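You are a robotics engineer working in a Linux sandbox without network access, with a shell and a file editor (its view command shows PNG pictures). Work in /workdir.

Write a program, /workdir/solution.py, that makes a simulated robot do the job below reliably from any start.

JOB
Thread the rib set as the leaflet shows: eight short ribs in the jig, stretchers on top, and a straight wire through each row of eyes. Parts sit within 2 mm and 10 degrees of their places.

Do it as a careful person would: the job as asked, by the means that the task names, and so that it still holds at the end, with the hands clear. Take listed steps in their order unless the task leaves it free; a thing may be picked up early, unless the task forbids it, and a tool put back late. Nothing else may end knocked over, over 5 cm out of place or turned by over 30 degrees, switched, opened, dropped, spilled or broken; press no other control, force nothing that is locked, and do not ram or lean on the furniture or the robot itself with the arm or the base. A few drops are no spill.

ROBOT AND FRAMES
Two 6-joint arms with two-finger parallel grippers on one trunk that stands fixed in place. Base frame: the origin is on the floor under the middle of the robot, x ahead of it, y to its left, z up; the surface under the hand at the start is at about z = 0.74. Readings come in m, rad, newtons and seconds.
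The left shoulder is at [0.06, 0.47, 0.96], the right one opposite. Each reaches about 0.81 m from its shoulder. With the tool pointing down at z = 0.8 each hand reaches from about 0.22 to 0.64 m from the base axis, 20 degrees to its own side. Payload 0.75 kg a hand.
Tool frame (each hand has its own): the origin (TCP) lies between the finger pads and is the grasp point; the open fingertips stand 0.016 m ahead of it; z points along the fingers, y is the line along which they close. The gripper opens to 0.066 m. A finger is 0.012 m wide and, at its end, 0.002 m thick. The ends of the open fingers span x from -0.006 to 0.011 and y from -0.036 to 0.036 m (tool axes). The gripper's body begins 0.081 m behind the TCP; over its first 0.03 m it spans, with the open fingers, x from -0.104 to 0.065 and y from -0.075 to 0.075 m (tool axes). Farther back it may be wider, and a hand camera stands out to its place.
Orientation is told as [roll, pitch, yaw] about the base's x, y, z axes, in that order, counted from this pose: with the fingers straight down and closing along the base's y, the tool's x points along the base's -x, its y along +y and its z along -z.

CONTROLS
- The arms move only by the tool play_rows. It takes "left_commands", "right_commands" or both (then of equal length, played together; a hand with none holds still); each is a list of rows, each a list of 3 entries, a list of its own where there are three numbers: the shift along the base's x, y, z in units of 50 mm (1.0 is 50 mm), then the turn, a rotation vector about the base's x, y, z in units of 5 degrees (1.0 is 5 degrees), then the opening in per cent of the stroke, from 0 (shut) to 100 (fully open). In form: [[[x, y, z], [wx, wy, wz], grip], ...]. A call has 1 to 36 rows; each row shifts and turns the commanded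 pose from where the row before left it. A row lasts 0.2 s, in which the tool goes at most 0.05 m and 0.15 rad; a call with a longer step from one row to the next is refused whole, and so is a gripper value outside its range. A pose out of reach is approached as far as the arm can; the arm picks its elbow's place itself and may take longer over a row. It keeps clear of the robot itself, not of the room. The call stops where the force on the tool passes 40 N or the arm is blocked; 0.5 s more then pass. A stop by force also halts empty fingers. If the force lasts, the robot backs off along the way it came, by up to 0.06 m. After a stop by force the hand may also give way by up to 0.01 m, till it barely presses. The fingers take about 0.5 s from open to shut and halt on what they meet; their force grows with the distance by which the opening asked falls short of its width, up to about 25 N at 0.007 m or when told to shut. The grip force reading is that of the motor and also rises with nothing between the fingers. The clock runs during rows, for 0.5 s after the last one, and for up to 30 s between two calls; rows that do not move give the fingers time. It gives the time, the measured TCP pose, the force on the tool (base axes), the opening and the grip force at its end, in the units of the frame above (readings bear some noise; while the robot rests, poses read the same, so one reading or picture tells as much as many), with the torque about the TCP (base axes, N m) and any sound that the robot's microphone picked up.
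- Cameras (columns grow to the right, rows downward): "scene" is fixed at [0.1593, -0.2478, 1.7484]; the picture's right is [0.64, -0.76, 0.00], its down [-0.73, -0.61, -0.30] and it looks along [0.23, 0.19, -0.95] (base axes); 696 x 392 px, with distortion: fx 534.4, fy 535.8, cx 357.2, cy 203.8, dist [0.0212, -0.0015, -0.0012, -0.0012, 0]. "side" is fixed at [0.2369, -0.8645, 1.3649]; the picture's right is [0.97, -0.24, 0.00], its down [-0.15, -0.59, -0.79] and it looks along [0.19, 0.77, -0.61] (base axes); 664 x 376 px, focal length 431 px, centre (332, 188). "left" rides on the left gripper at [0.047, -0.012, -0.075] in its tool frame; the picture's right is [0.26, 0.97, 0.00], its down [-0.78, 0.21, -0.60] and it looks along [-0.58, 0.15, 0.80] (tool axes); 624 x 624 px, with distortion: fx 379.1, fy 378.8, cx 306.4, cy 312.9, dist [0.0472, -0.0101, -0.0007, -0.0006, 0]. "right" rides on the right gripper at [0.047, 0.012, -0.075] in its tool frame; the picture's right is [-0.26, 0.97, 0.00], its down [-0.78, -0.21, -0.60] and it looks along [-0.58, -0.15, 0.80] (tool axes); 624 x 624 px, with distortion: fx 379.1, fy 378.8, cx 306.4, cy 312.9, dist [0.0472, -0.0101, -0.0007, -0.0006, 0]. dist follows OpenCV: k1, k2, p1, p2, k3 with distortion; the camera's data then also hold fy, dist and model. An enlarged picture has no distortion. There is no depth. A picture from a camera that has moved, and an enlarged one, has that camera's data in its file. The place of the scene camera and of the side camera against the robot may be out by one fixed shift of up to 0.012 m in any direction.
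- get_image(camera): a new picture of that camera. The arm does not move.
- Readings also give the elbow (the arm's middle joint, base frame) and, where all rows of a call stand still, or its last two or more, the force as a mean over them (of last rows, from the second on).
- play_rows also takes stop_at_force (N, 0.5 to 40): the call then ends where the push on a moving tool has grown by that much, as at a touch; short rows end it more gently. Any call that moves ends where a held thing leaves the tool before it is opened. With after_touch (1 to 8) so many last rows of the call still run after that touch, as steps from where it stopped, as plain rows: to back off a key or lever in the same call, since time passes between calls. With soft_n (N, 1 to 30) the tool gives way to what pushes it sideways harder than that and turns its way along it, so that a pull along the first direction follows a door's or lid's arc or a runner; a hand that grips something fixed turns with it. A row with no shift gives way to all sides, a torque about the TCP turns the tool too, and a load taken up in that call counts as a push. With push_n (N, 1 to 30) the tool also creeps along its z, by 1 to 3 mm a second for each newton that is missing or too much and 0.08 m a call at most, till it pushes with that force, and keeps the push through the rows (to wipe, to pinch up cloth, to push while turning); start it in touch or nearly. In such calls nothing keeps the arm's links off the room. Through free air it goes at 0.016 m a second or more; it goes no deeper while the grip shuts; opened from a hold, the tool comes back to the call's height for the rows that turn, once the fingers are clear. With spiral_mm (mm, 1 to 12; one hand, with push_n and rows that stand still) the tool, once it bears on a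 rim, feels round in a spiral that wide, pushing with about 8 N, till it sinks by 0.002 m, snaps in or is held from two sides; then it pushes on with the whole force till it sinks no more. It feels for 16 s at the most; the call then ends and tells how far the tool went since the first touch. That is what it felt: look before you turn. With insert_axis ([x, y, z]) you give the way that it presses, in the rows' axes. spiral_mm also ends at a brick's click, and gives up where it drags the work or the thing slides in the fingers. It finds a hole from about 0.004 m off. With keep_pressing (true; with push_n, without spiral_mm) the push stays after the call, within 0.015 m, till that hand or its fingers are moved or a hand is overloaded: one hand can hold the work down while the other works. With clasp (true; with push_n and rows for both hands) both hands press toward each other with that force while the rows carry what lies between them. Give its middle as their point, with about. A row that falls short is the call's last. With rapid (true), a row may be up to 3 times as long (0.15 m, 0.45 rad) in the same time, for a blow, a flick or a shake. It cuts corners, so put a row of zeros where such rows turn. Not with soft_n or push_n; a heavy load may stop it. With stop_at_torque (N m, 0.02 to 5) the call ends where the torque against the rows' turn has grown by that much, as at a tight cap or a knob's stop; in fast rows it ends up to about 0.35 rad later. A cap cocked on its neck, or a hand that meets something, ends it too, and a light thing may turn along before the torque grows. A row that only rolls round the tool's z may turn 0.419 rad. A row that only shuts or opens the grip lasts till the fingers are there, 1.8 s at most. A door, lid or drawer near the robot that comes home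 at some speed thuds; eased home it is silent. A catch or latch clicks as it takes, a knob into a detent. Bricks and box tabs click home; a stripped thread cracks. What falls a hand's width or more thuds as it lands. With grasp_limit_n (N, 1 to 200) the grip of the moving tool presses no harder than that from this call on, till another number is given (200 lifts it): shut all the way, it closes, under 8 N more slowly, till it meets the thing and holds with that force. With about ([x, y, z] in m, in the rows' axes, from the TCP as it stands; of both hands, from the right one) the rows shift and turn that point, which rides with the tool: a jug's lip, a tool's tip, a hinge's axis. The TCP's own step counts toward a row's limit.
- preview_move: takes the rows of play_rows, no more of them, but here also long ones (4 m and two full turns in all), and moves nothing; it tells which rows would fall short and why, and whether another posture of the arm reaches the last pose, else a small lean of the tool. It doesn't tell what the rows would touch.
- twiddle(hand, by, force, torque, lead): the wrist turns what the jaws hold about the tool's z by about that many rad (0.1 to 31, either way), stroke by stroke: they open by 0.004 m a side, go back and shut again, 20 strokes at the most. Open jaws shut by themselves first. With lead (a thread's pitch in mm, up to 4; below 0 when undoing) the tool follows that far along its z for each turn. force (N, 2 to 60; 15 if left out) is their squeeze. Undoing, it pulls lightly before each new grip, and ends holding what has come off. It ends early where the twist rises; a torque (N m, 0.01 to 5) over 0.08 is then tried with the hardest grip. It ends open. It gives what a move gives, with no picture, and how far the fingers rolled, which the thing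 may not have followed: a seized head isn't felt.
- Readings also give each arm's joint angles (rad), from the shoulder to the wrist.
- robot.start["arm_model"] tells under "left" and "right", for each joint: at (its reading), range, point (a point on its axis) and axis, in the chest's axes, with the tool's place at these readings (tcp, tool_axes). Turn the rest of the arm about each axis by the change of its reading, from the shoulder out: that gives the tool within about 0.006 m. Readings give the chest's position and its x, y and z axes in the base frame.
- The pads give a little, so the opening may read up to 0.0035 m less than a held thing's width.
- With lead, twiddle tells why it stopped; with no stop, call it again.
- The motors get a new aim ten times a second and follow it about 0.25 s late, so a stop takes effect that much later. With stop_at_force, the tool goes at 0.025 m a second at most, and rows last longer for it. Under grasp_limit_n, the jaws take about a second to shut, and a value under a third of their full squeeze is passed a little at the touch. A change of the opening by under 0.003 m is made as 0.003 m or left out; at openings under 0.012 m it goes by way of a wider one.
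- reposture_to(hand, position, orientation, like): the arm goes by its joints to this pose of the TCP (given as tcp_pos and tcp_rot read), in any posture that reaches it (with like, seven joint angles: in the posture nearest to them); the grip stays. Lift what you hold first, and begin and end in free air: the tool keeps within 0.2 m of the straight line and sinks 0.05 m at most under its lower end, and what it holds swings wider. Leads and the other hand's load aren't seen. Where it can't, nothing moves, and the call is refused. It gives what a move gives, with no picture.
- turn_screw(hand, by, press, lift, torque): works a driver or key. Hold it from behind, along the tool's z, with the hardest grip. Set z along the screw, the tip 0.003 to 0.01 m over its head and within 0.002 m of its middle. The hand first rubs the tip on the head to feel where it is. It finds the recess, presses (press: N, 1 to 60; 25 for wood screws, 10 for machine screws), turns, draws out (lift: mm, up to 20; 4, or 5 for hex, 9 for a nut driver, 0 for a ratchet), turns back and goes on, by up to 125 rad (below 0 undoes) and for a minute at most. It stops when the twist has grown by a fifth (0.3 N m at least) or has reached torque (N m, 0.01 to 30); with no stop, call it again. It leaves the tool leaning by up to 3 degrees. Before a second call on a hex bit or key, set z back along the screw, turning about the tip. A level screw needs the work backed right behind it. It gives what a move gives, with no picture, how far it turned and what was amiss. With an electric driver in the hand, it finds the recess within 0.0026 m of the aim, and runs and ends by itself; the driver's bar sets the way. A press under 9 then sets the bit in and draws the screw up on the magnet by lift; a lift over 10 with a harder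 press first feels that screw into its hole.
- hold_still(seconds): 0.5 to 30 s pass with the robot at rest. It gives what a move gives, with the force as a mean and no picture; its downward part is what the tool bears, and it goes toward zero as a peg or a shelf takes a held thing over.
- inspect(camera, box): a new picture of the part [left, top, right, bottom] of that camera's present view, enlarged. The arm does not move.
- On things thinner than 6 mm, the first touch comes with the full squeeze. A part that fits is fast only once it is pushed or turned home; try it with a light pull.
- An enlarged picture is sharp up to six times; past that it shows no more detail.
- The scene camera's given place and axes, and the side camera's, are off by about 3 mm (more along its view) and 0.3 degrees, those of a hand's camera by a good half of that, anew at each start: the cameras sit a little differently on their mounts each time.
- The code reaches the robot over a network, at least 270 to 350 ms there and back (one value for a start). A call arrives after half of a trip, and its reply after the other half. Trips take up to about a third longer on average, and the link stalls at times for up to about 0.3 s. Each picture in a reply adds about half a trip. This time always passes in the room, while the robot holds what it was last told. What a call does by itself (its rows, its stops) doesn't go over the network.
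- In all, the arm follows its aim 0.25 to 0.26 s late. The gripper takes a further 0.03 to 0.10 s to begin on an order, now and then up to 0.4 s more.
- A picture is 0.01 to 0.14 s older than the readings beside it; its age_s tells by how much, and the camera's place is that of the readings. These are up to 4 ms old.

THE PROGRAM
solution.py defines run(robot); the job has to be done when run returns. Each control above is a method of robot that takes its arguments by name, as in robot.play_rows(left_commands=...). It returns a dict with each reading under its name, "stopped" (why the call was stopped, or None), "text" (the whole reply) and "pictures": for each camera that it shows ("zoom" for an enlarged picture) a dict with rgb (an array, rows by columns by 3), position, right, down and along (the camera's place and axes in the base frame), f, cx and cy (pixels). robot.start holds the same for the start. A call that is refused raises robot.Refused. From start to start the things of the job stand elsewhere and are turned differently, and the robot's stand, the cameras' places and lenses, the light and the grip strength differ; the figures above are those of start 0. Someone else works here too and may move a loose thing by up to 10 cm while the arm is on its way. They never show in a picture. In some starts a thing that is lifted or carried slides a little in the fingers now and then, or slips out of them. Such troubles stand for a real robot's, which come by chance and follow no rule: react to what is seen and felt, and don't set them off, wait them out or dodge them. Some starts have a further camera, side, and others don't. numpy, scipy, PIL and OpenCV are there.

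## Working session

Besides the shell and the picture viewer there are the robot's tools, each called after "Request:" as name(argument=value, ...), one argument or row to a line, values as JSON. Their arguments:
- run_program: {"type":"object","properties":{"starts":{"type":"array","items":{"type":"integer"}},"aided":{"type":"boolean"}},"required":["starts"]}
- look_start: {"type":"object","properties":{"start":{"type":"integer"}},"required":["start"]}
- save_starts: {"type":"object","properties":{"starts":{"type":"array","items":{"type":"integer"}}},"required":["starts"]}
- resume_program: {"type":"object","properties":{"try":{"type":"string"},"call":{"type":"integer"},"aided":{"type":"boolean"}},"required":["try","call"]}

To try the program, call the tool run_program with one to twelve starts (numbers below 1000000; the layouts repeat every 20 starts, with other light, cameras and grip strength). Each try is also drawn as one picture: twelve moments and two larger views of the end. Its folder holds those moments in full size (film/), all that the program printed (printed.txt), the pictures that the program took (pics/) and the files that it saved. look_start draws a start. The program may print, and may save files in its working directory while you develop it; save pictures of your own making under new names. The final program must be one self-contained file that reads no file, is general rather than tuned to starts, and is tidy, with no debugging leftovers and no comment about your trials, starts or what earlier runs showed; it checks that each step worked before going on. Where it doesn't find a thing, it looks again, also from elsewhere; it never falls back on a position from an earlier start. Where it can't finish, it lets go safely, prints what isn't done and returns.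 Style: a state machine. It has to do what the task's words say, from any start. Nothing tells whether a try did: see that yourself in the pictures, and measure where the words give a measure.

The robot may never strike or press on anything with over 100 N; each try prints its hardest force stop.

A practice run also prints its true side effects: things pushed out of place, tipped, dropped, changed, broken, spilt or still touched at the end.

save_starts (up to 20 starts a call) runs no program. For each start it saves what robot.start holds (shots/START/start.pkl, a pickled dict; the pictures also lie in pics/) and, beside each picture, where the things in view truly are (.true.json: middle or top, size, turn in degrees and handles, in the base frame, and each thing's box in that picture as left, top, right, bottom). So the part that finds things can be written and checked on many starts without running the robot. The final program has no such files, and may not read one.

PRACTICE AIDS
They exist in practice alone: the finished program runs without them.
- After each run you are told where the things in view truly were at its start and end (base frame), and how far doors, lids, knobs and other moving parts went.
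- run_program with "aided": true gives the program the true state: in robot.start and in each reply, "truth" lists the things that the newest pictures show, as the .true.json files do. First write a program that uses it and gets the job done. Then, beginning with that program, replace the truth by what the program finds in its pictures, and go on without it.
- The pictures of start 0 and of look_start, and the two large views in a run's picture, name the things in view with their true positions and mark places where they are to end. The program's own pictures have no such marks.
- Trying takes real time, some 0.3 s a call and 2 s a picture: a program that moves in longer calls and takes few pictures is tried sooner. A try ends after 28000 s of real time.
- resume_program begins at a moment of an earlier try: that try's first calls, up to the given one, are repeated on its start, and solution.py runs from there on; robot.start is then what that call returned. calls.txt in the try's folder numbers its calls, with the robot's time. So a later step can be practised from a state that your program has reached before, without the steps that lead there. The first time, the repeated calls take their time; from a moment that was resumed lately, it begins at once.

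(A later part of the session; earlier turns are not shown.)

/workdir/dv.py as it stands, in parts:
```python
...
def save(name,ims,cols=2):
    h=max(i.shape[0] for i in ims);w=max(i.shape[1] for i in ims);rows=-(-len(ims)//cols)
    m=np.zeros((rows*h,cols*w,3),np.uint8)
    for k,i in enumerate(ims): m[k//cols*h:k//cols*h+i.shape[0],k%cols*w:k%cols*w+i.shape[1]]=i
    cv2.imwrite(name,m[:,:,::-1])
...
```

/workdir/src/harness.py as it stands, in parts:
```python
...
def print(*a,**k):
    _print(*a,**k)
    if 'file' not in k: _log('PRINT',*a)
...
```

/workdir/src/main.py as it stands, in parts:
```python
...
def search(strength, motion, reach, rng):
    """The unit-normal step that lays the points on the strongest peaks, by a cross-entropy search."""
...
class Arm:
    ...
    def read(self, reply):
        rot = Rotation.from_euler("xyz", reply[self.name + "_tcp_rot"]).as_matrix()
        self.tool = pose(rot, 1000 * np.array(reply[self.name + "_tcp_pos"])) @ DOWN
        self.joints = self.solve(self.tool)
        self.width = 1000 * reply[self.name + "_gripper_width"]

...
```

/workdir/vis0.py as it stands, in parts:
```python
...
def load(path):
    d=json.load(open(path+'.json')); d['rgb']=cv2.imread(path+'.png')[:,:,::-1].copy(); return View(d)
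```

```bash
cd /workdir && cat > tmp/g.py <<'E'
import glob,re,sys,numpy as np
R=[]
for d in sorted(sum((glob.glob(f'runs/{r}_start*') for r in sys.argv[1:]),[])):
    L=[l for l in open(d+'/log.txt') if re.search('CYCLE|SUSPECT|TROUBLE',l)]
    for i,l in enumerate(L):
        if 'CYCLE' in l:
            t=l.split(); k=t.index('CYCLE'); v=[float(x) for x in t[k+1:-1] if re.match(r'^-?[\d.]+$',x)]
            nxt=L[i+1] if i+1<len(L) else ''
            R.append(v+['SUSPECT' in nxt,'stuck True' in nxt])
            if 'SUSPECT' in nxt or 'TROUBLE' in nxt: print(d[-8:],' '.join(t[k:]),'=>',' '.join(nxt.split()[2:]))
R=np.array(R,float); np.save('tmp/R.npy',R)
for m in sorted(set(R[:,0])):
    r=R[R[:,0]==m]; k=np.abs(r[:,6:8]).max(1); e=np.abs(r[:,1])+np.abs(r[:,2])*1.4
    print('m',m,'n',len(r),'suspect',r[:,-2].sum(),'stuck',r[:,-1].sum(),'err %.2f'%e.mean(),'kick mean %.2f max %.2f'%(k.mean(),k.max()),'kick/err %.2f'%(k.sum()/e.sum()),'w',np.percentile(r[:,4],[0,50,100]),'ff',np.percentile(r[:,5],[0,25,50,75,100]))
E
python3 tmp/g.py 024
```

```text
_start10 CYCLE m 1 err -0.38 -1.10 -0.32 w 0.2 ff 14.0 kick -2.15 -2.07 off 2.96 -0.48 low 757 True => SUSPECT m 1 stuck True
_start10 CYCLE m 2 err 0.36 0.87 0.25 w 0.0 ff 32.9 kick 1.68 1.24 off -3.89 0.54 low 757 True => SUSPECT m 2 stuck True
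_start12 CYCLE m 3 err 0.01 1.83 0.12 w 0.0 ff 31.6 kick 0.40 2.27 off -2.95 0.48 low 757 True => SUSPECT m 3 stuck True
_start12 CYCLE m 3 err -0.22 -0.72 0.16 w 0.0 ff 33.0 kick -0.32 -2.94 off -0.11 -0.54 low 757 True => SUSPECT m 3 stuck False
_start12 CYCLE m 5 err 0.03 -0.13 -0.49 w 0.0 ff 30.9 kick -0.09 -0.18 off -0.42 -0.60 low 757 True => SUSPECT m 5 stuck False
_start12 CYCLE m 5 err -1.02 0.12 0.41 w 0.0 ff 32.4 kick -1.79 -2.44 off -0.57 0.41 low 757 True => SUSPECT m 5 stuck False
_start12 CYCLE m 3 err 1.64 0.61 -0.22 w 0.0 ff 33.7 kick 0.49 1.82 off -0.87 -0.22 low 757 True => SUSPECT m 3 stuck False
_start13 CYCLE m 0 err -0.05 -1.69 -0.21 w 0.3 ff 13.1 kick 0.51 -0.98 off 2.39 -0.44 low 757 True => SUSPECT m 0 stuck True
_start13 CYCLE m 0 err 0.22 0.47 0.32 w 0.0 ff 20.4 kick -2.07 -1.82 off 0.54 0.59 low 757 True => SUSPECT m 0 stuck False
_start13 CYCLE m 4 err 1.65 -1.19 0.04 w 0.3 ff 18.5 kick 2.78 0.49 off -0.61 -0.56 low 757 True => SUSPECT m 4 stuck False
_start13 CYCLE m 0 err -1.91 0.97 -0.37 w 0.6 ff 9.4 kick -2.49 -3.02 off -0.54 0.57 low 757 True => SUSPECT m 0 stuck False
_start13 CYCLE m 4 err -0.22 0.63 0.04 w 0.3 ff 13.6 kick -2.66 -2.36 off -0.60 0.53 low 757 True => SUSPECT m 4 stuck False
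4_start2 CYCLE m 0 err 0.07 -0.94 -0.55 w 0.0 ff 32.8 kick -0.92 -0.45 off 2.50 -0.50 low 757 True => SUSPECT m 0 stuck True
4_start2 CYCLE m 3 err -2.75 -0.02 0.16 w 0.0 ff 31.6 kick -3.01 -3.92 off -0.62 -0.61 low 757 True => SUSPECT m 3 stuck False
4_start2 CYCLE m 0 err -0.13 0.07 0.42 w 0.3 ff 10.4 kick -0.03 0.02 off 0.54 -0.11 low 757 True => SUSPECT m 0 stuck False
4_start2 CYCLE m 1 err -0.79 0.17 -0.23 w 0.6 ff 9.6 kick 0.66 0.90 off -0.63 0.31 low 757 True => SUSPECT m 1 stuck False
4_start2 CYCLE m 0 err 0.62 -1.64 -0.04 w 0.3 ff 11.5 kick 1.40 -0.92 off 0.58 -0.58 low 757 True => SUSPECT m 0 stuck True
4_start3 CYCLE m 2 err 0.26 1.91 -0.08 w 0.0 ff 23.8 kick -0.04 2.02 off -2.91 0.42 low 757 True => SUSPECT m 2 stuck True
4_start3 CYCLE m 2 err -0.42 -0.93 1.14 w 0.1 ff 23.9 kick 0.33 -0.05 off 0.33 -0.54 low 757 True => SUSPECT m 2 stuck False
4_start3 CYCLE m 0 err -1.52 -0.29 -1.11 w 0.6 ff 9.4 kick -2.76 -2.68 off -0.77 -0.55 low 757 True => SUSPECT m 0 stuck False
4_start3 CYCLE m 3 err 0.27 -0.59 0.34 w 0.1 ff 24.5 kick -0.28 -1.78 off 0.28 -0.49 low 757 True => SUSPECT m 3 stuck False
4_start6 CYCLE m 3 err -0.10 2.19 0.39 w 0.0 ff 33.0 kick 0.37 1.83 off -4.87 -0.06 low 757 True => SUSPECT m 3 stuck True
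4_start6 CYCLE m 5 err 0.44 -0.15 0.83 w 0.0 ff 30.0 kick 0.05 -0.02 off -0.04 0.18 low 757 True => SUSPECT m 5 stuck False
4_start6 CYCLE m 4 err 0.31 -0.14 -0.68 w 0.2 ff 16.5 kick -0.04 0.02 off -0.25 -0.56 low 757 True => SUSPECT m 4 stuck False
4_start6 CYCLE m 5 err 0.33 0.15 -0.08 w 0.0 ff 32.7 kick 0.06 0.08 off -0.62 -0.16 low 757 True => SUSPECT m 5 stuck False
4_start6 CYCLE m 0 err 0.21 0.46 -0.09 w 0.5 ff 11.4 kick -0.70 -0.24 off -0.84 -0.23 low 757 True => SUSPECT m 0 stuck False
m 0.0 n 51 suspect 8.0 stuck 3.0 err 1.99 kick mean 1.80 max 5.28 kick/err 0.91 w [0.  0.3 0.9] ff [ 1.6  9.6 13.2 14.6 32.8]
m 1.0 n 48 suspect 2.0 stuck 1.0 err 1.84 kick mean 1.32 max 4.83 kick/err 0.72 w [0.  0.3 1. ] ff [ 2.4 10.  12.4 14.2 32.8]
m 2.0 n 43 suspect 3.0 stuck 2.0 err 2.28 kick mean 2.10 max 5.85 kick/err 0.92 w [0.  0.  0.1] ff [23.8  31.6  32.4  32.75 33.3 ]
m 3.0 n 49 suspect 6.0 stuck 2.0 err 2.05 kick mean 2.06 max 4.46 kick/err 1.01 w [0.  0.  1.1] ff [ 1.1 31.5 32.4 32.8 33.7]
m 4.0 n 50 suspect 3.0 stuck 0.0 err 1.82 kick mean 1.52 max 4.52 kick/err 0.83 w [0.  0.3 0.8] ff [ 2.    10.025 13.65  14.275 33.   ]
m 5.0 n 38 suspect 4.0 stuck 0.0 err 1.92 kick mean 1.59 max 4.54 kick/err 0.83 w [0.  0.  0.1] ff [22.    29.725 30.75  32.3   33.6  ]
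```

```bash
cd /workdir && python3 - <<'E'
import glob,re,numpy as np
R=np.load('tmp/R.npy'); a=np.abs(R[:,2])
for lo,hi in((0,.3),(.3,.6),(.6,.85),(.85,1.3),(1.3,9)):
    s=(a>=lo)&(a<hi); print(lo,hi,'n',s.sum(),'stuck',R[s,-1].sum(),'| centred n',(s&(np.abs(R[:,1])<.5)).sum())
def misses(l):
    m=re.search(r'miss \[(.*?)\|(.*?)\]',l); return [float(x) for x in (m[1]+' '+m[2]).split()]
M=np.array([misses(l) for d in glob.glob('runs/024_*') for l in open(d+'/log.txt') if ' move r' in l])
print('small moves',len(M),'rms',M.std(0).round(2),'rot norm pct',np.percentile(np.linalg.norm(M[:,3:],axis=1),[25,50,75,90,99]).round(1),'rz pct',np.percentile(np.abs(M[:,5]),[25,50,75,90,99]))
# skew at closing in ordinary runs
S=[]
for d in glob.glob('runs/01[2-6]_*'):
    L=open(d+'/log.txt').read().split('\n')
    for i,l in enumerate(L):
        if 'STATE take_wire' in l:
            last=None;fit=None
            for k in L[i+1:i+80]:
                if 'STATE' in k: break
                if ' move r' in k: last=misses(k); fit=None
                if 'fit wire' in k: fit=k
                if re.search(r'rows r 1 w 0\.\d',k): S.append(last+[fit is None]); break
S=np.array(S); s=S[S[:,6]>0]; print(len(S),len(s),'rz after correction',np.percentile(np.abs(s[:,5]),[50,75,90,99,100]),'rx',np.percentile(np.abs(s[:,3]),[50,90,100]))
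s=S[S[:,6]==0]; print('rz no correction',np.percentile(np.abs(s[:,5]),[50,75,90,99,100]))
E
```

```text
0 0.3 n 61 stuck 0.0 | centred n 25
0.3 0.6 n 62 stuck 0.0 | centred n 19
0.6 0.85 n 38 stuck 0.0 | centred n 15
0.85 1.3 n 64 stuck 3.0 | centred n 35
1.3 9 n 54 stuck 5.0 | centred n 22
small moves 434 rms [0.54 0.67 0.75 2.94 2.56 2.8 ] rot norm pct [ 3.   4.2  5.5  6.8 10.1] rz pct [1.    1.9   3.2   4.7   7.101]Traceback (most recent call last):
  File "<stdin>", line 12, in <module>
FileNotFoundError: [Errno 2] No such file or directory: 'runs/014_start44/log.txt'
```

```bash
cd /workdir && cat build.sh && cat src/p5_bench.py
```

```text
#!/bin/bash
cd /workdir
cat src/p[0-9]_*.py > src/final.py
sed 's/^        self.count, self.share = len(weight), weight.mean()$/&; self.weights, self.found, self.cov = weight, marks, np.linalg.inv(self.info + prior)/' src/final.py > src/main.py
if [ "$1" = final ]; then cp src/final.py solution.py; else cat src/main.py src/harness.py $1 > solution.py; fi
python3 -m py_compile solution.py


# -------------------------------------------------------------------------------------------------------- the bench

class Bench:
    """The two arms and the things on the table, with the ways to move, look and grasp that the job needs."""

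    def __init__(self, robot):
        self.robot, self.atlas = robot, Atlas()
        self.setbacks, self.chance = 0, np.random.default_rng(0)
        self.left, self.right = self.arms = Arm(robot, "left"), Arm(robot, "right")
        self.left.mate, self.right.mate = self.right, self.left
        self.jig = Thing("jig", jig_shape(), "metal", (160, 105), COMB_MASK)
        self.rack = Thing("rib holder", rack_shape(), "wood", (150, 102.5))
        self.wire_rack = Thing("wire holder", wire_rack_shape(), "wood", (115, 37.5))

    def free_arms(self):
        return [arm for arm in self.arms if not arm.load]

    def whim(self, *shape):
        """Noise that grows with the setbacks in a row, so that a step is not tried in the same way again."""
        return min(self.setbacks, 3) * self.chance.uniform(-1, 1, shape)

    def park(self, *arms):
        for arm in arms:
            spot = shift(290, 470 * arm.side, 960) @ DOWN
            if arm.miss(spot)[0] > 30:
                arm.travel(spot)

    def visit(self, arm, thing, relative, opening=None):
        """Sends the other arm aside and this one to a pose that is given in a thing's frame."""
        self.make_sure(arm, thing, relative)
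        self.park(arm.mate)
        arm.travel(self.atlas.goal(thing, arm, relative), opening)

    def ease(self, arm, thing, *poses):
        """How comfortably an arm holds these poses in a thing's frame; below zero it can't."""
        clearance = min(apply(relative, GRIPPER_BODY)[:, 2].min() for relative in poses) - 25
        return min(arm.room(*[thing.rest @ relative for relative in poses]), clearance / 100, 0.4)

    def ease_of_taking(self, arm, part, grip):
        above = self.ease(arm, part.thing, part.place @ grip @ shift(z=-55))
        return min(self.ease(arm, part.thing, part.place @ grip), above + 0.1)

    # ----------------------------------------------------------------------------------------------------- looking

    def vantage(self, arms, thing, spots, targets):
        """An arm and an easy pose with its camera at one of the spots, the earlier the better, to see the targets."""
        options, spots = [], self.whim(len(spots), 3) * (10, 10, 4) + spots
        ranks = np.arange(len(spots)) + 4 * self.whim(len(spots))
        for arm, (rank, spot), attitude in itertools.product(arms, zip(ranks, spots), ATTITUDES):
            relative = shift(*spot) @ attitude @ shift(*-arm.mount[:3, 3])
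            ease = self.ease(arm, thing, relative)
            if ease > 0.03 and (not arm.load or arm.headroom(thing.rest @ relative) > 0):
                way = np.abs(arm.solve(thing.rest @ relative) - arm.joints).max()
                options.append((min(ease, 0.25) - 0.01 * rank - 0.03 * way, arm, relative))
        if not options:
            raise Trouble(f"no hand can look at that part of the {thing.name}")
        return max(options, key=lambda option: option[0] + 2 * option[1].sees(option[2], targets).mean())[1:]

    def look_from(self, arm, thing, relative):
        arm.travel(self.atlas.goal(thing, arm, relative), None if arm.load else STROKE)
        return arm.view()

    def guesses(self, thing):
        """Yields once for the thing's last known place, then for each place that a search of the table suggests."""
        if thing.rest is not None:
            yield
        self.park(*self.arms)
        fixed = [name for name in self.robot.start["pictures"] if name not in ("left", "right")]
        views = [View(self.robot.get_image(camera=name)["pictures"][name]) for name in fixed]
        arms = sorted(self.free_arms(), key=lambda arm: arm.side, reverse=thing is self.rack)
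        for (x, y, z), arm in itertools.product(((330, 150, 1030), (430, 330, 1030)), arms):
            self.park(arm.mate)
            arm.travel(shift(x, y * arm.side, z) @ DOWN, STROKE)
            views.append(arm.view())
            if thing.place_by(ColourMap(views)):
                yield

    def slant(self, thing, arms, sides, along=0):
        """A slanting view of all that lies in a thing, from one of these sides, and the thing's pose to the camera."""
        length, width = thing.half_size
        targets = list(itertools.product(np.linspace(-0.8, 0.8, 5) * length, np.linspace(-0.8, 0.8, 5) * width, [20]))
        spots = [(along + x, side * (width + 75), 225) for x in (0, -60) for side in sides]
        arm, relative = self.vantage(arms, thing, spots, targets)
        self.park(arm.mate)
        view = self.look_from(arm, thing, relative)
        return view, self.locate(thing, view)

    def overview(self, thing, arms):
        """A slanting view of a thing, wherever that stands now."""
        for _, along in zip(self.guesses(thing), (0, 40, -40, 70, -70)):
            with contextlib.suppress(Trouble):
                return self.slant(thing, arms, (1, -1), along)
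        raise Trouble(f"the {thing.name} is not to be found")

    def overviews(self, thing, arms):
        """Slanting views from both sides, if they can be had: together they tell a raised part from a shifted one."""
        sights = [self.overview(thing, arms)]
        with contextlib.suppress(Trouble):
            sights.append(self.slant(thing, self.free_arms(), [-np.sign(inverse(sights[0][1])[1, 3])]))
        return sights

    def make_sure(self, arm, thing, relative):
        """Lets an arm look at a thing from afar, if it knows too little to go to this pose."""
        if self.atlas.doubt(thing, arm, arm.solve(thing.rest @ relative)) > Atlas.SURE:
            self.overview(thing, [arm])

    def locate(self, thing, view):
        frame = self.atlas.sight(thing, view)
        if frame is None:
            raise Trouble(f"the {thing.name} is not where it was")
        return frame

    def expected(self, thing, view):
        return inverse(view.place) @ self.atlas.expect(thing, view.arm, view.joints)[0]

    def ribs_in(self, thing, seats, arms):
        """The rib at each of these seats, or None."""
        sights = self.overviews(thing, arms)
        return [Rib.find(thing, seat, sights) for seat in seats]

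    # ---------------------------------------------------------------------------------------------------- grasping

    def aim_at(self, part, sights, doubt=Part.KNOWN):
        if not part.fit(sights, doubt):
            raise Trouble(f"the {part.name} is not where it was")

    def take(self, arm, part, grip):
        self.visit(arm, part.thing, part.place @ grip @ shift(z=-55), STROKE)
        view = arm.view()
        self.aim_at(part, [(view, self.locate(part.thing, view))])
        self.close_on(arm, part, grip)
        part.thing.disturb(1)

    def close_on(self, arm, part, grip):
        arm.grip(15)
        goal = self.atlas.goal(part.thing, arm, part.place @ grip)
        arm.move(goal @ shift(z=-14), goal, pace=14)
        arm.settle(goal, 2, 0.012)
        view = arm.view()
        self.atlas.sight(part.thing, view)
        part.fit([(view, self.expected(part.thing, view))])
        arm.settle(self.atlas.goal(part.thing, arm, part.place @ grip), 1.5, 0.012)
        arm.squeeze = part.squeeze
        arm.grip(0)
        if arm.width < part.least_width:
            raise Trouble(f"the fingers missed the {part.name}")
        arm.load = part
        part.pinch(inverse(self.atlas.hand(part.thing, arm)) @ part.place)

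    def inspect_load(self, arm):
        """Checks how the held part has sunk or turned between the pads, and gives that view with the part masked."""
        part, view, camera, hold = arm.load, arm.view(), inverse(arm.mount), shift(arm.load.hold())
        combs = [(COMB_MASK, inverse(self.atlas.hand(self.jig, arm)))]
        fit = Fit(part.shape, [(view, camera)], part.in_tool, carry(hold, part.play), combs, part.marks)
        if fit.count > 10 and fit.share < 0.4:
            raise Trouble(f"the {part.name} does not show between the fingers")
        change = to_twist(inverse(part.in_tool @ hold) @ fit.pose @ hold) * (0, 0, 1, 0, 1, 1)
        change[4] -= np.clip(change[4], -0.025, 0.025)      # what the view can't tell from its own error
        part.in_tool = part.in_tool @ hold @ from_twist(change) @ inverse(hold)
        view.hidden.append((part.mask, camera @ fit.pose))
        return view

    def holding(self, arm, place):
        """The reading at which the arm holds its load at this place in the jig's frame."""
        return self.atlas.goal(self.jig, arm, place @ inverse(arm.load.in_tool))

    def put_back(self, arm):
        """Lays the load down gently where it was taken from."""
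        part = arm.load
        above, down = (shift(z=z) @ part.place @ inverse(part.in_tool) for z in (30, 0))
        self.park(arm.mate)
        if self.atlas.sight(part.thing, self.look_from(arm, part.thing, above)) is None:
            with contextlib.suppress(Trouble):
                self.overview(part.thing, [arm])
            self.atlas.sight(part.thing, self.look_from(arm, part.thing, above))
        self.lower(arm, part.thing, down)
        arm.let_go()

    def lower(self, arm, thing, relative):
        """Lines the hand up over a pose in a thing's frame, and brings it down slowly."""
        above = self.atlas.goal(thing, arm, shift(z=13) @ relative)
        arm.move(above, pace=8)
        arm.settle(above)
        arm.move(self.atlas.goal(thing, arm, shift(z=-0.3) @ relative), pace=3, free=False)
        thing.disturb(0.3)
```

```bash
cd /workdir && cat src/p6_job.py
```

```text
# ---------------------------------------------------------------------------------------------------------- the job

class Job(Bench):
    """The state machine.  Each state is a method that does one step, checks it and returns the next state."""

    MOST_SETBACKS = 8       # in a row, with no new part in its place

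    def __init__(self, robot):
        super().__init__(robot)
        self.ribs, self.filled, self.threaded = [], [False] * 8, [False] * 2
        self.part = self.slot = self.route = self.row = self.berth = self.lean = self.roll = self.pushes = None
        self.faults = (Trouble, robot.Refused, np.linalg.LinAlgError)
        self.inserted = self.fed = False        # whether the wire in work is in its comb, and went in as it should

    def run(self):
        state, most_done = self.calibrate, 0
        while state:
            try:
                state = state()
            except self.faults as trouble:
                print(f"Setback: {trouble}.")
                self.setbacks += 1
                state = self.recover if self.setbacks <= self.MOST_SETBACKS else self.finish
            if sum(self.filled + self.threaded) > most_done:
                most_done, self.setbacks = sum(self.filled + self.threaded), 0

    def calibrate(self):
        """Finds how the hand cameras sit, and roughly where the things stand."""
        pictures = self.robot.start["pictures"]
        views = [View(picture) for name, picture in pictures.items() if name not in ("left", "right")]
        for arm in self.arms:
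            picture = pictures[arm.name]
            if arm.calibrate(arm.view(picture)):
                views.append(arm.view(picture))
        colours = ColourMap(views)
        for thing in (self.jig, self.rack, self.wire_rack):
            thing.place_by(colours)
        return self.survey

    def survey(self):
        """Looks where the ribs lie."""
        for arm, yaw in itertools.product(self.arms, (0, 50, -50)):
            if not arm.calibrated:
                self.park(arm.mate)
                arm.travel(shift(400, 250 * arm.side, 950) @ turn("z", yaw + 8 * self.whim()) @ DOWN, STROKE)
                arm.calibrate(arm.view())
        if not all(arm.calibrated for arm in self.arms):
            raise Trouble("a hand camera does not show the fingers")
        in_jig, before = self.ribs_in(self.jig, map(jig_seat, range(8)), self.arms), self.filled
        self.filled = [rib is not None and rib.seated(slot) for slot, rib in enumerate(in_jig)]
        if np.greater(before, self.filled).any():
            raise Trouble("a rib seems to have left its slot")
        ready = all(self.filled) or any(self.threaded)
        if self.inserted:
            return self.check_wire if ready and self.fed and self.part.mishaps < 3 else self.draw_wire
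        if ready:
            return self.finish if all(self.threaded) else self.take_wire
        in_rack = self.ribs_in(self.rack, [shift(0, y, RACK_SEAT) for y in RACK_SLOTS], [self.left])
        self.ribs = [rib for rib, done in zip(in_jig + in_rack, self.filled + [False] * 8) if rib and not done]
        if len(self.ribs) < self.filled.count(False):
            raise Trouble("a rib is missing")
        return self.choose

    def recover(self):
        """Takes empty hands clear, looks afresh, and goes on from where the job stands."""
        for arm in self.free_arms():
            if arm.tool[2, 3] < TABLE + 140:
                arm.grip(max(arm.opening, 14) if arm.width > Rib.least_width else 0)
                arm.move(arm.tool @ shift(z=-40), pace=14)
        if self.right.load and self.inserted:
            return self.withdraw_wire
        if self.setbacks > 1:
            for thing in (self.jig, self.rack, self.wire_rack):
                thing.disturb(10)
        for arm in self.arms:
            if arm.load:
                arm.load.mishaps += 1
                self.overview(self.jig, [arm.mate])
                if arm.load.mishaps < 3:
                    return self.carry_on()
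                self.put_back(arm)
        return self.survey

    def finish(self):
        """Leaves both hands empty and clear, and tells what is not done."""
        for arm in sorted(self.arms, key=lambda arm: arm.load is not None):
            lay_back = self.withdraw_wire if self.inserted else functools.partial(self.put_back, arm)
            for way_out in (lay_back, arm.set_down):
                with contextlib.suppress(*self.faults):
                    if arm.load:
                        way_out()
            with contextlib.suppress(*self.faults):
                self.park(arm)
        for slot in np.flatnonzero(np.logical_not(self.filled)):
            print(f"Not done: the rib for slot {slot + 1} from the left.")
        for row in np.flatnonzero(np.logical_not(self.threaded)):
            print(f"Not done: the wire through the {('top', 'stretcher')[row]} eyes.")

    def carry_on(self):
        """The state that takes a held part onward."""
        if isinstance(self.part, Wire):
            return self.feed_wire
        return self.pass_rib if len(self.route) > 1 else self.lay_rib

    # -------------------------------------------------------------------------------------------------------- ribs

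    def routes(self, rib, slot):
        """The ways to bring a rib to a slot, each as its cost and the arms with their grips in turn."""
        firsts = [Rib.grip(70, lean) for lean in (0, -15, 10, -25)]
        for arm in self.arms:
            giving = [self.ease_of_taking(arm.mate, rib, first) for first in firsts]
            for lean in range(-20, 36, 5):
                grip = Rib.laying_grip(lean)
                laying = self.ease(arm, self.jig, jig_seat(slot) @ grip)
                options = [(self.ease_of_taking(arm, rib, grip), abs(lean - 5) / 400, [])]
                options += [(ease, 0.45 + abs(lean - 25) / 200 + rank / 100, [(arm.mate, first)])
                            for rank, (ease, first) in enumerate(zip(giving, firsts))
                            if apply(first, GRIPPER_BODY)[:, 0].min() > apply(grip, GRIPPER_BODY)[:, 0].max() + 10]
                for taking, cost, before in options:
                    least = min(taking, laying)
                    if least > 0.02:
                        yield cost - 3 * least + 8 * max(0.12 - least, 0) + 0.06 * self.whim(), before + [(arm, grip)]

    def choose(self):
        """Shares the ribs out among the empty slots and takes up the leftmost; a rib that is in the way goes first."""
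        slots = [slot for slot in range(8) if not self.filled[slot]]
        astray = [rib for rib in self.ribs if rib.thing is self.jig]
        ribs, slots = (astray, slots[:1]) if astray else (self.ribs, slots)
        best = [[min(self.routes(rib, slot), key=lambda route: route[0], default=(100, None)) for rib in ribs]
                for slot in slots]
        chosen = linear_sum_assignment([[cost for cost, _ in row] for row in best])[1][0]
        self.slot, self.part, self.route = slots[0], ribs[chosen], best[0][chosen][1]
        if self.route is None:
            raise Trouble("no arm can bring a rib to the next slot")
        return self.take_rib

    def take_rib(self):
        (arm, grip), (layer, laying) = self.route[0], self.route[-1]
        self.make_sure(layer, self.jig, jig_seat(self.slot) @ laying)
        self.take(arm, self.part, grip)
        self.ribs.remove(self.part)
        arm.move(shift(z=14) @ arm.tool, pace=8)
        return self.carry_on()

    def pass_rib(self):
        """Hands the rib over above the table, for a slot or a turn that one arm alone can't reach."""
        (giver, _), (taker, grip) = self.route
        meeting = shift(380, 0, TABLE + 95) @ turn("z", 90 * giver.side)
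        self.park(taker)
        giver.travel(self.atlas.goal(self.jig, giver, inverse(self.jig.rest) @ meeting @ inverse(self.part.in_tool)))
        rib = Rib(self.jig, self.atlas.hand(self.jig, giver) @ self.part.in_tool)
        sights, above = [], grip @ shift(z=-50)
        aside = max((turn("x", roll) @ above for roll in (-28, 28)),
                    key=lambda relative: self.ease(taker, self.jig, rib.place @ relative))
        for relative in (aside, above):
            view = self.look_from(taker, self.jig, rib.place @ relative)
            view.hidden.append((RIB_MASK, self.expected(self.jig, view) @ rib.place))
            self.atlas.sight(self.jig, view)
            view.hidden.pop()
            sights.append((view, self.expected(self.jig, view)))
        self.aim_at(rib, sights, spread(2, (0.06, 0.003, 0.008)) + carry(shift(70), spread(0, (0, 0.03, 0))))
        self.close_on(taker, rib, grip)
        self.part, self.route, rib.place, giver.load = rib, self.route[1:], jig_seat(self.slot), None
        giver.grip(20)
        giver.move(giver.tool @ shift(z=-40))
        return self.lay_rib

    def lay_rib(self):
        """Lowers the rib into its slot, and lets go once the picture shows it down."""
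        arm, rib, seat = self.route[0][0], self.part, jig_seat(self.slot)
        self.visit(arm, self.jig, shift(z=28) @ seat @ inverse(rib.in_tool))
        self.locate(self.jig, self.inspect_load(arm))
        for _ in range(3):
            self.lower(arm, self.jig, seat @ inverse(rib.in_tool))
            self.locate(self.jig, self.inspect_load(arm))
            if Rib(self.jig, self.atlas.hand(self.jig, arm) @ rib.in_tool).seated(self.slot, within=(2.5, 2.2, 4.5)):
                break
        arm.let_go()
        return self.check_rib

    def check_rib(self):
        rib, = self.ribs_in(self.jig, [jig_seat(self.slot)], [self.route[0][0]])
        self.filled[self.slot] = rib is not None and rib.seated(self.slot)
        if not self.filled[self.slot]:
            raise Trouble("the rib is not seated")
        return self.survey if all(self.filled) else self.choose

    # ------------------------------------------------------------------------------------------------------- wires

    def plan_wire(self, wires):
        """Picks the wire, the hand's lean and its roll for feeding that the right arm finds easiest."""
        arm, options = self.right, []
        for lean, roll in itertools.product(range(-25, 11, 5), range(-35, 36, 5)):
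            grip = Wire.grip(Wire.HOLD, lean)
            ease = self.ease(arm, self.jig, *[feeding(self.row, Wire.HOLD, roll, depth, 3, dip) @ grip
                                              for depth, dip in ((0, 0), (12, 16), (Wire.FED, 35))])
            for wire, first in itertools.product(wires, (0, -15, 15)):
                rolled = Wire(wire.thing, wire.place @ turn("x", first))
                least = min(ease, self.ease_of_taking(arm, rolled, grip))
                cost = (abs(lean + 15) + abs(first) + 2 * abs(roll)) / 500 + 0.01 * self.whim()
                options.append((least - cost + 3 * min(least - 0.1, 0), rolled, lean, roll))
        _, self.part, self.lean, self.roll = max(options, key=lambda option: option[0])

    def take_wire(self):
        self.row, arm, wires = self.threaded.index(False), self.right, []
        self.make_sure(arm, self.jig, wire_seat(self.row) @ Wire.grip(WIRE_END, 0))
        sights = self.overviews(self.wire_rack, [arm])
        for wire in filter(None, (Wire.find(self.wire_rack, shift(0, y, WIRE_SEAT), sights) for y in WIRE_SLOTS)):
            wires += [wire, Wire(self.wire_rack, wire.place @ turn("z", 180))]
        if not wires:
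            raise Trouble("a wire is missing")
        self.plan_wire(wires)
        self.berth = self.part.place
        self.take(arm, self.part, Wire.grip(Wire.HOLD, self.lean))
        arm.move(shift(z=14) @ arm.tool, pace=8)
        return self.feed_wire

    def feeding(self, depth, rise=3.0, dip=0.0, aside=0.0):
        return feeding(self.row, self.part.hold(), self.roll, depth, rise, dip, aside)

    def slide(self, depth, place, pace):
        """Moves the held wire to a pose in which its tip is this deep in the comb, and tells whether it ran freely."""
        arm, goal = self.right, self.holding(self.right, place)
        arm.move(goal, pace=pace)
        self.part.place = wire_seat(self.row) @ shift(WIRE_END + COMB_END - depth)
        return arm.miss(goal)[0] < 5

    def feed_wire(self):
        """Works the tip down into the groove and slides it along the floor till the wire's middle is over the comb."""
        arm, wire, side = self.right, self.part, 1 if self.roll >= 0 else -1
        self.visit(arm, self.jig, self.feeding(Wire.FED - 5, 24, -24) @ inverse(wire.in_tool))
        self.locate(self.jig, self.inspect_load(arm))
        over = self.feeding(7, 11, -9, 2 * side)
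        arm.move(self.holding(arm, self.feeding(7, 24, -24)), self.holding(arm, over), pace=20)
        self.inspect_load(arm)
        arm.settle(self.holding(arm, over))
        self.inserted, self.fed, wire.thing, wire.place = True, False, self.jig, over
        for depth, dip, sway in Wire.ENTRY + [(depth, 3.5, -0.7) for depth in np.linspace(30, Wire.FED, 5)]:
            pressed, lying = self.feeding(depth, 3, dip, side * sway), self.feeding(depth, 3, 0, side * sway)
            wire.in_tool = wire.in_tool @ inverse(pressed) @ lying
            if not self.slide(depth, lying, 4):
                raise Trouble("the wire catches")
        return self.release_wire

    def release_wire(self):
        self.jig.disturb(0.5)
        self.fed, self.pushes, self.part.mishaps = True, 0, 0
        self.right.let_go()
        return self.check_wire

    def draw_wire(self):
        """Takes hold again, well clear of the comb, of a wire that has to come out; far in, it takes two pulls."""
        arm = self.right
        self.park(arm.mate)
        with contextlib.suppress(Trouble):
            self.watch_wire(arm)
        hold = np.clip(COMB_END + 42 - self.overhang(), -50, WIRE_END - 4)
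        self.take(arm, self.part, turn("x", self.roll) @ Wire.grip(hold, self.lean) @ shift(z=1.5))
        if hold < 58:
            return self.withdraw_wire
        self.pull(Wire.FED - 5)
        arm.let_go()
        self.watch_wire(arm)
        if self.overhang() < COMB_END - 15:
            raise Trouble("the wire has not come out")
        return self.draw_wire

    def withdraw_wire(self):
        """Pulls the held wire out of the comb and lays it back, for a fresh grip."""
        arm, wire, in_comb = self.right, self.part, self.part.place
        self.pull(-10)
        arm.move(arm.tool @ shift(z=-20), pace=8)
        try:
            self.inspect_load(arm)
        except Trouble:
            arm.load, wire.place = None, in_comb
            raise
        self.inserted, wire.thing, wire.place, wire.mishaps = False, self.wire_rack, self.berth, 3
        self.put_back(arm)
        return self.survey

    def pull(self, last):
        """Pulls the held wire back till its tip is at this depth.  One that binds is let go, if it will stay."""
        first, self.fed, self.right.squeeze = WIRE_END + COMB_END - self.overhang(), False, Wire.PULLING_SQUEEZE
        for depth in np.linspace(first, last, int(abs(first - last) // 18) + 2)[1:]:
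            if not self.slide(depth, self.feeding(depth, 4 - depth / 60), 6):
                self.jig.disturb(3)
                if depth > 50:
                    self.right.let_go()
                raise Trouble("the wire binds")

    def overhang(self):
        """How far the wire lies to the right of its place."""
        return (inverse(wire_seat(self.row)) @ self.part.place)[0, 3]

    def watch_wire(self, arm):
        """Fits the wire's end on an arm's side of the comb in two views, and checks that it lies in the groove."""
        wire, seat, sights = self.part, wire_seat(self.row), []
        (x, top), end = COMBS[self.row], WIRE_END + max(-arm.side * self.overhang(), 0)
        targets = [(x, arm.side * y, top - 5) for y in np.linspace(30, end + 20, 8)]
        for tilts in ((-28,), (12, 4, -4)):
            spots = [(x + np.sign(x) * 150 * np.tan(np.radians(tilt)), arm.side * (end / 2 + back), top + 150)
                     for tilt in tilts for back in (25, 70)]
            view = self.look_from(arm, self.jig, self.vantage([arm], self.jig, spots, targets)[1])
            sights.append((view, self.locate(self.jig, view)))
        guess, mouth = seat @ shift(self.overhang()), shift(-arm.side * COMB_END - self.overhang())
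        fits = [Fit(None, sights, guess, carry(mouth, doubt), [(COMB_MASK, np.eye(4))], Ridges)
                for doubt in (spread(0.4, 0.004), spread((1, 1.5, 3), (0.01, 0.03, 0.012)))]
        fit = max(fits, key=lambda fit: fit.share)
        if fit.count < 10 or fit.share < 0.45:
            raise Trouble("the wire is not where it was")
        wire.place = fit.pose
        if not wire.fit_along(sights):
            raise Trouble("the wire's end is not to be seen")
        stations = np.outer((COMB_END + arm.side * self.overhang(), WIRE_END), (-arm.side, 0, 0))
        if np.abs(apply(inverse(seat) @ wire.place, stations)[:, 1:]).max() > 2.1:
            wire.mishaps += 2
            raise Trouble("the wire has left its groove")

    def check_wire(self):
        """Looks at the wire's outer end, and at both ends once it is near its place."""
        overhangs = []
        for arm in self.arms if self.overhang() < 5 else [self.right]:
            self.park(arm.mate)
            self.watch_wire(arm)
            overhangs.append(self.overhang())
        self.part.place = wire_seat(self.row) @ shift(np.mean(overhangs))
        if abs(self.overhang()) > (1.2 if self.pushes < 4 else 1.7):
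            return self.push_wire
        self.threaded[self.row], self.inserted = True, False
        return self.survey

    def push_wire(self):
        """Pushes the wire to its place with the back of a finger, while the other hand watches it come out."""
        wire, seat = self.part, wire_seat(self.row)
        arm = self.right if self.overhang() > 0 else self.left
        way, out = -arm.side, abs(self.overhang())
        self.pushes += 1
        if self.pushes % 5 == 0:
            raise Trouble("the wire will not stay in the middle")
        line_up = seat @ turn("z", 90 - 90 * way)
        pusher = max((Wire.pusher(lean, side) for lean in (0, -10, 10, -20, 20, -30, 30) for side in (1, -1)),
                     key=lambda pusher: self.ease(arm, self.jig, line_up @ pusher, line_up @ shift(out + 12) @ pusher))

        def behind(mm, rise):
            return self.atlas.goal(self.jig, arm, line_up @ shift(mm, 0, rise) @ pusher)

        self.visit(arm, self.jig, line_up @ shift(out + 12, 0, 20) @ pusher, 0)
        arm.move(behind(out + 12, -1), behind(out + 7, -1), pace=8)
        arm.settle(behind(out + 7, -1))
        for at in np.linspace(out, 4, int(out // 18) + 2)[1:] if out > 5 else [out + 1]:
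            arm.move(behind(at, 1 - 2 * at / max(out, 5)), pace=5)
            wire.place = seat @ shift(way * min(at, out))
            if arm.miss(behind(at, 0))[0] > 6:
                wire.mishaps += 1
                raise Trouble("the wire catches")
        self.watch_wire(arm.mate)
        for _ in range(5):
            if way * self.overhang() < 0.8:
                break
            at -= way * self.overhang() - 0.2
            arm.move(behind(at, 1), pace=2)
            view = arm.mate.view()
            if not wire.fit_along([(view, self.locate(self.jig, view))]):
                raise Trouble("the wire's end is not to be seen")
        arm.move(behind(at + 10, 3), pace=8)
        return self.check_wire


def run(robot):
    Job(robot).run()
```

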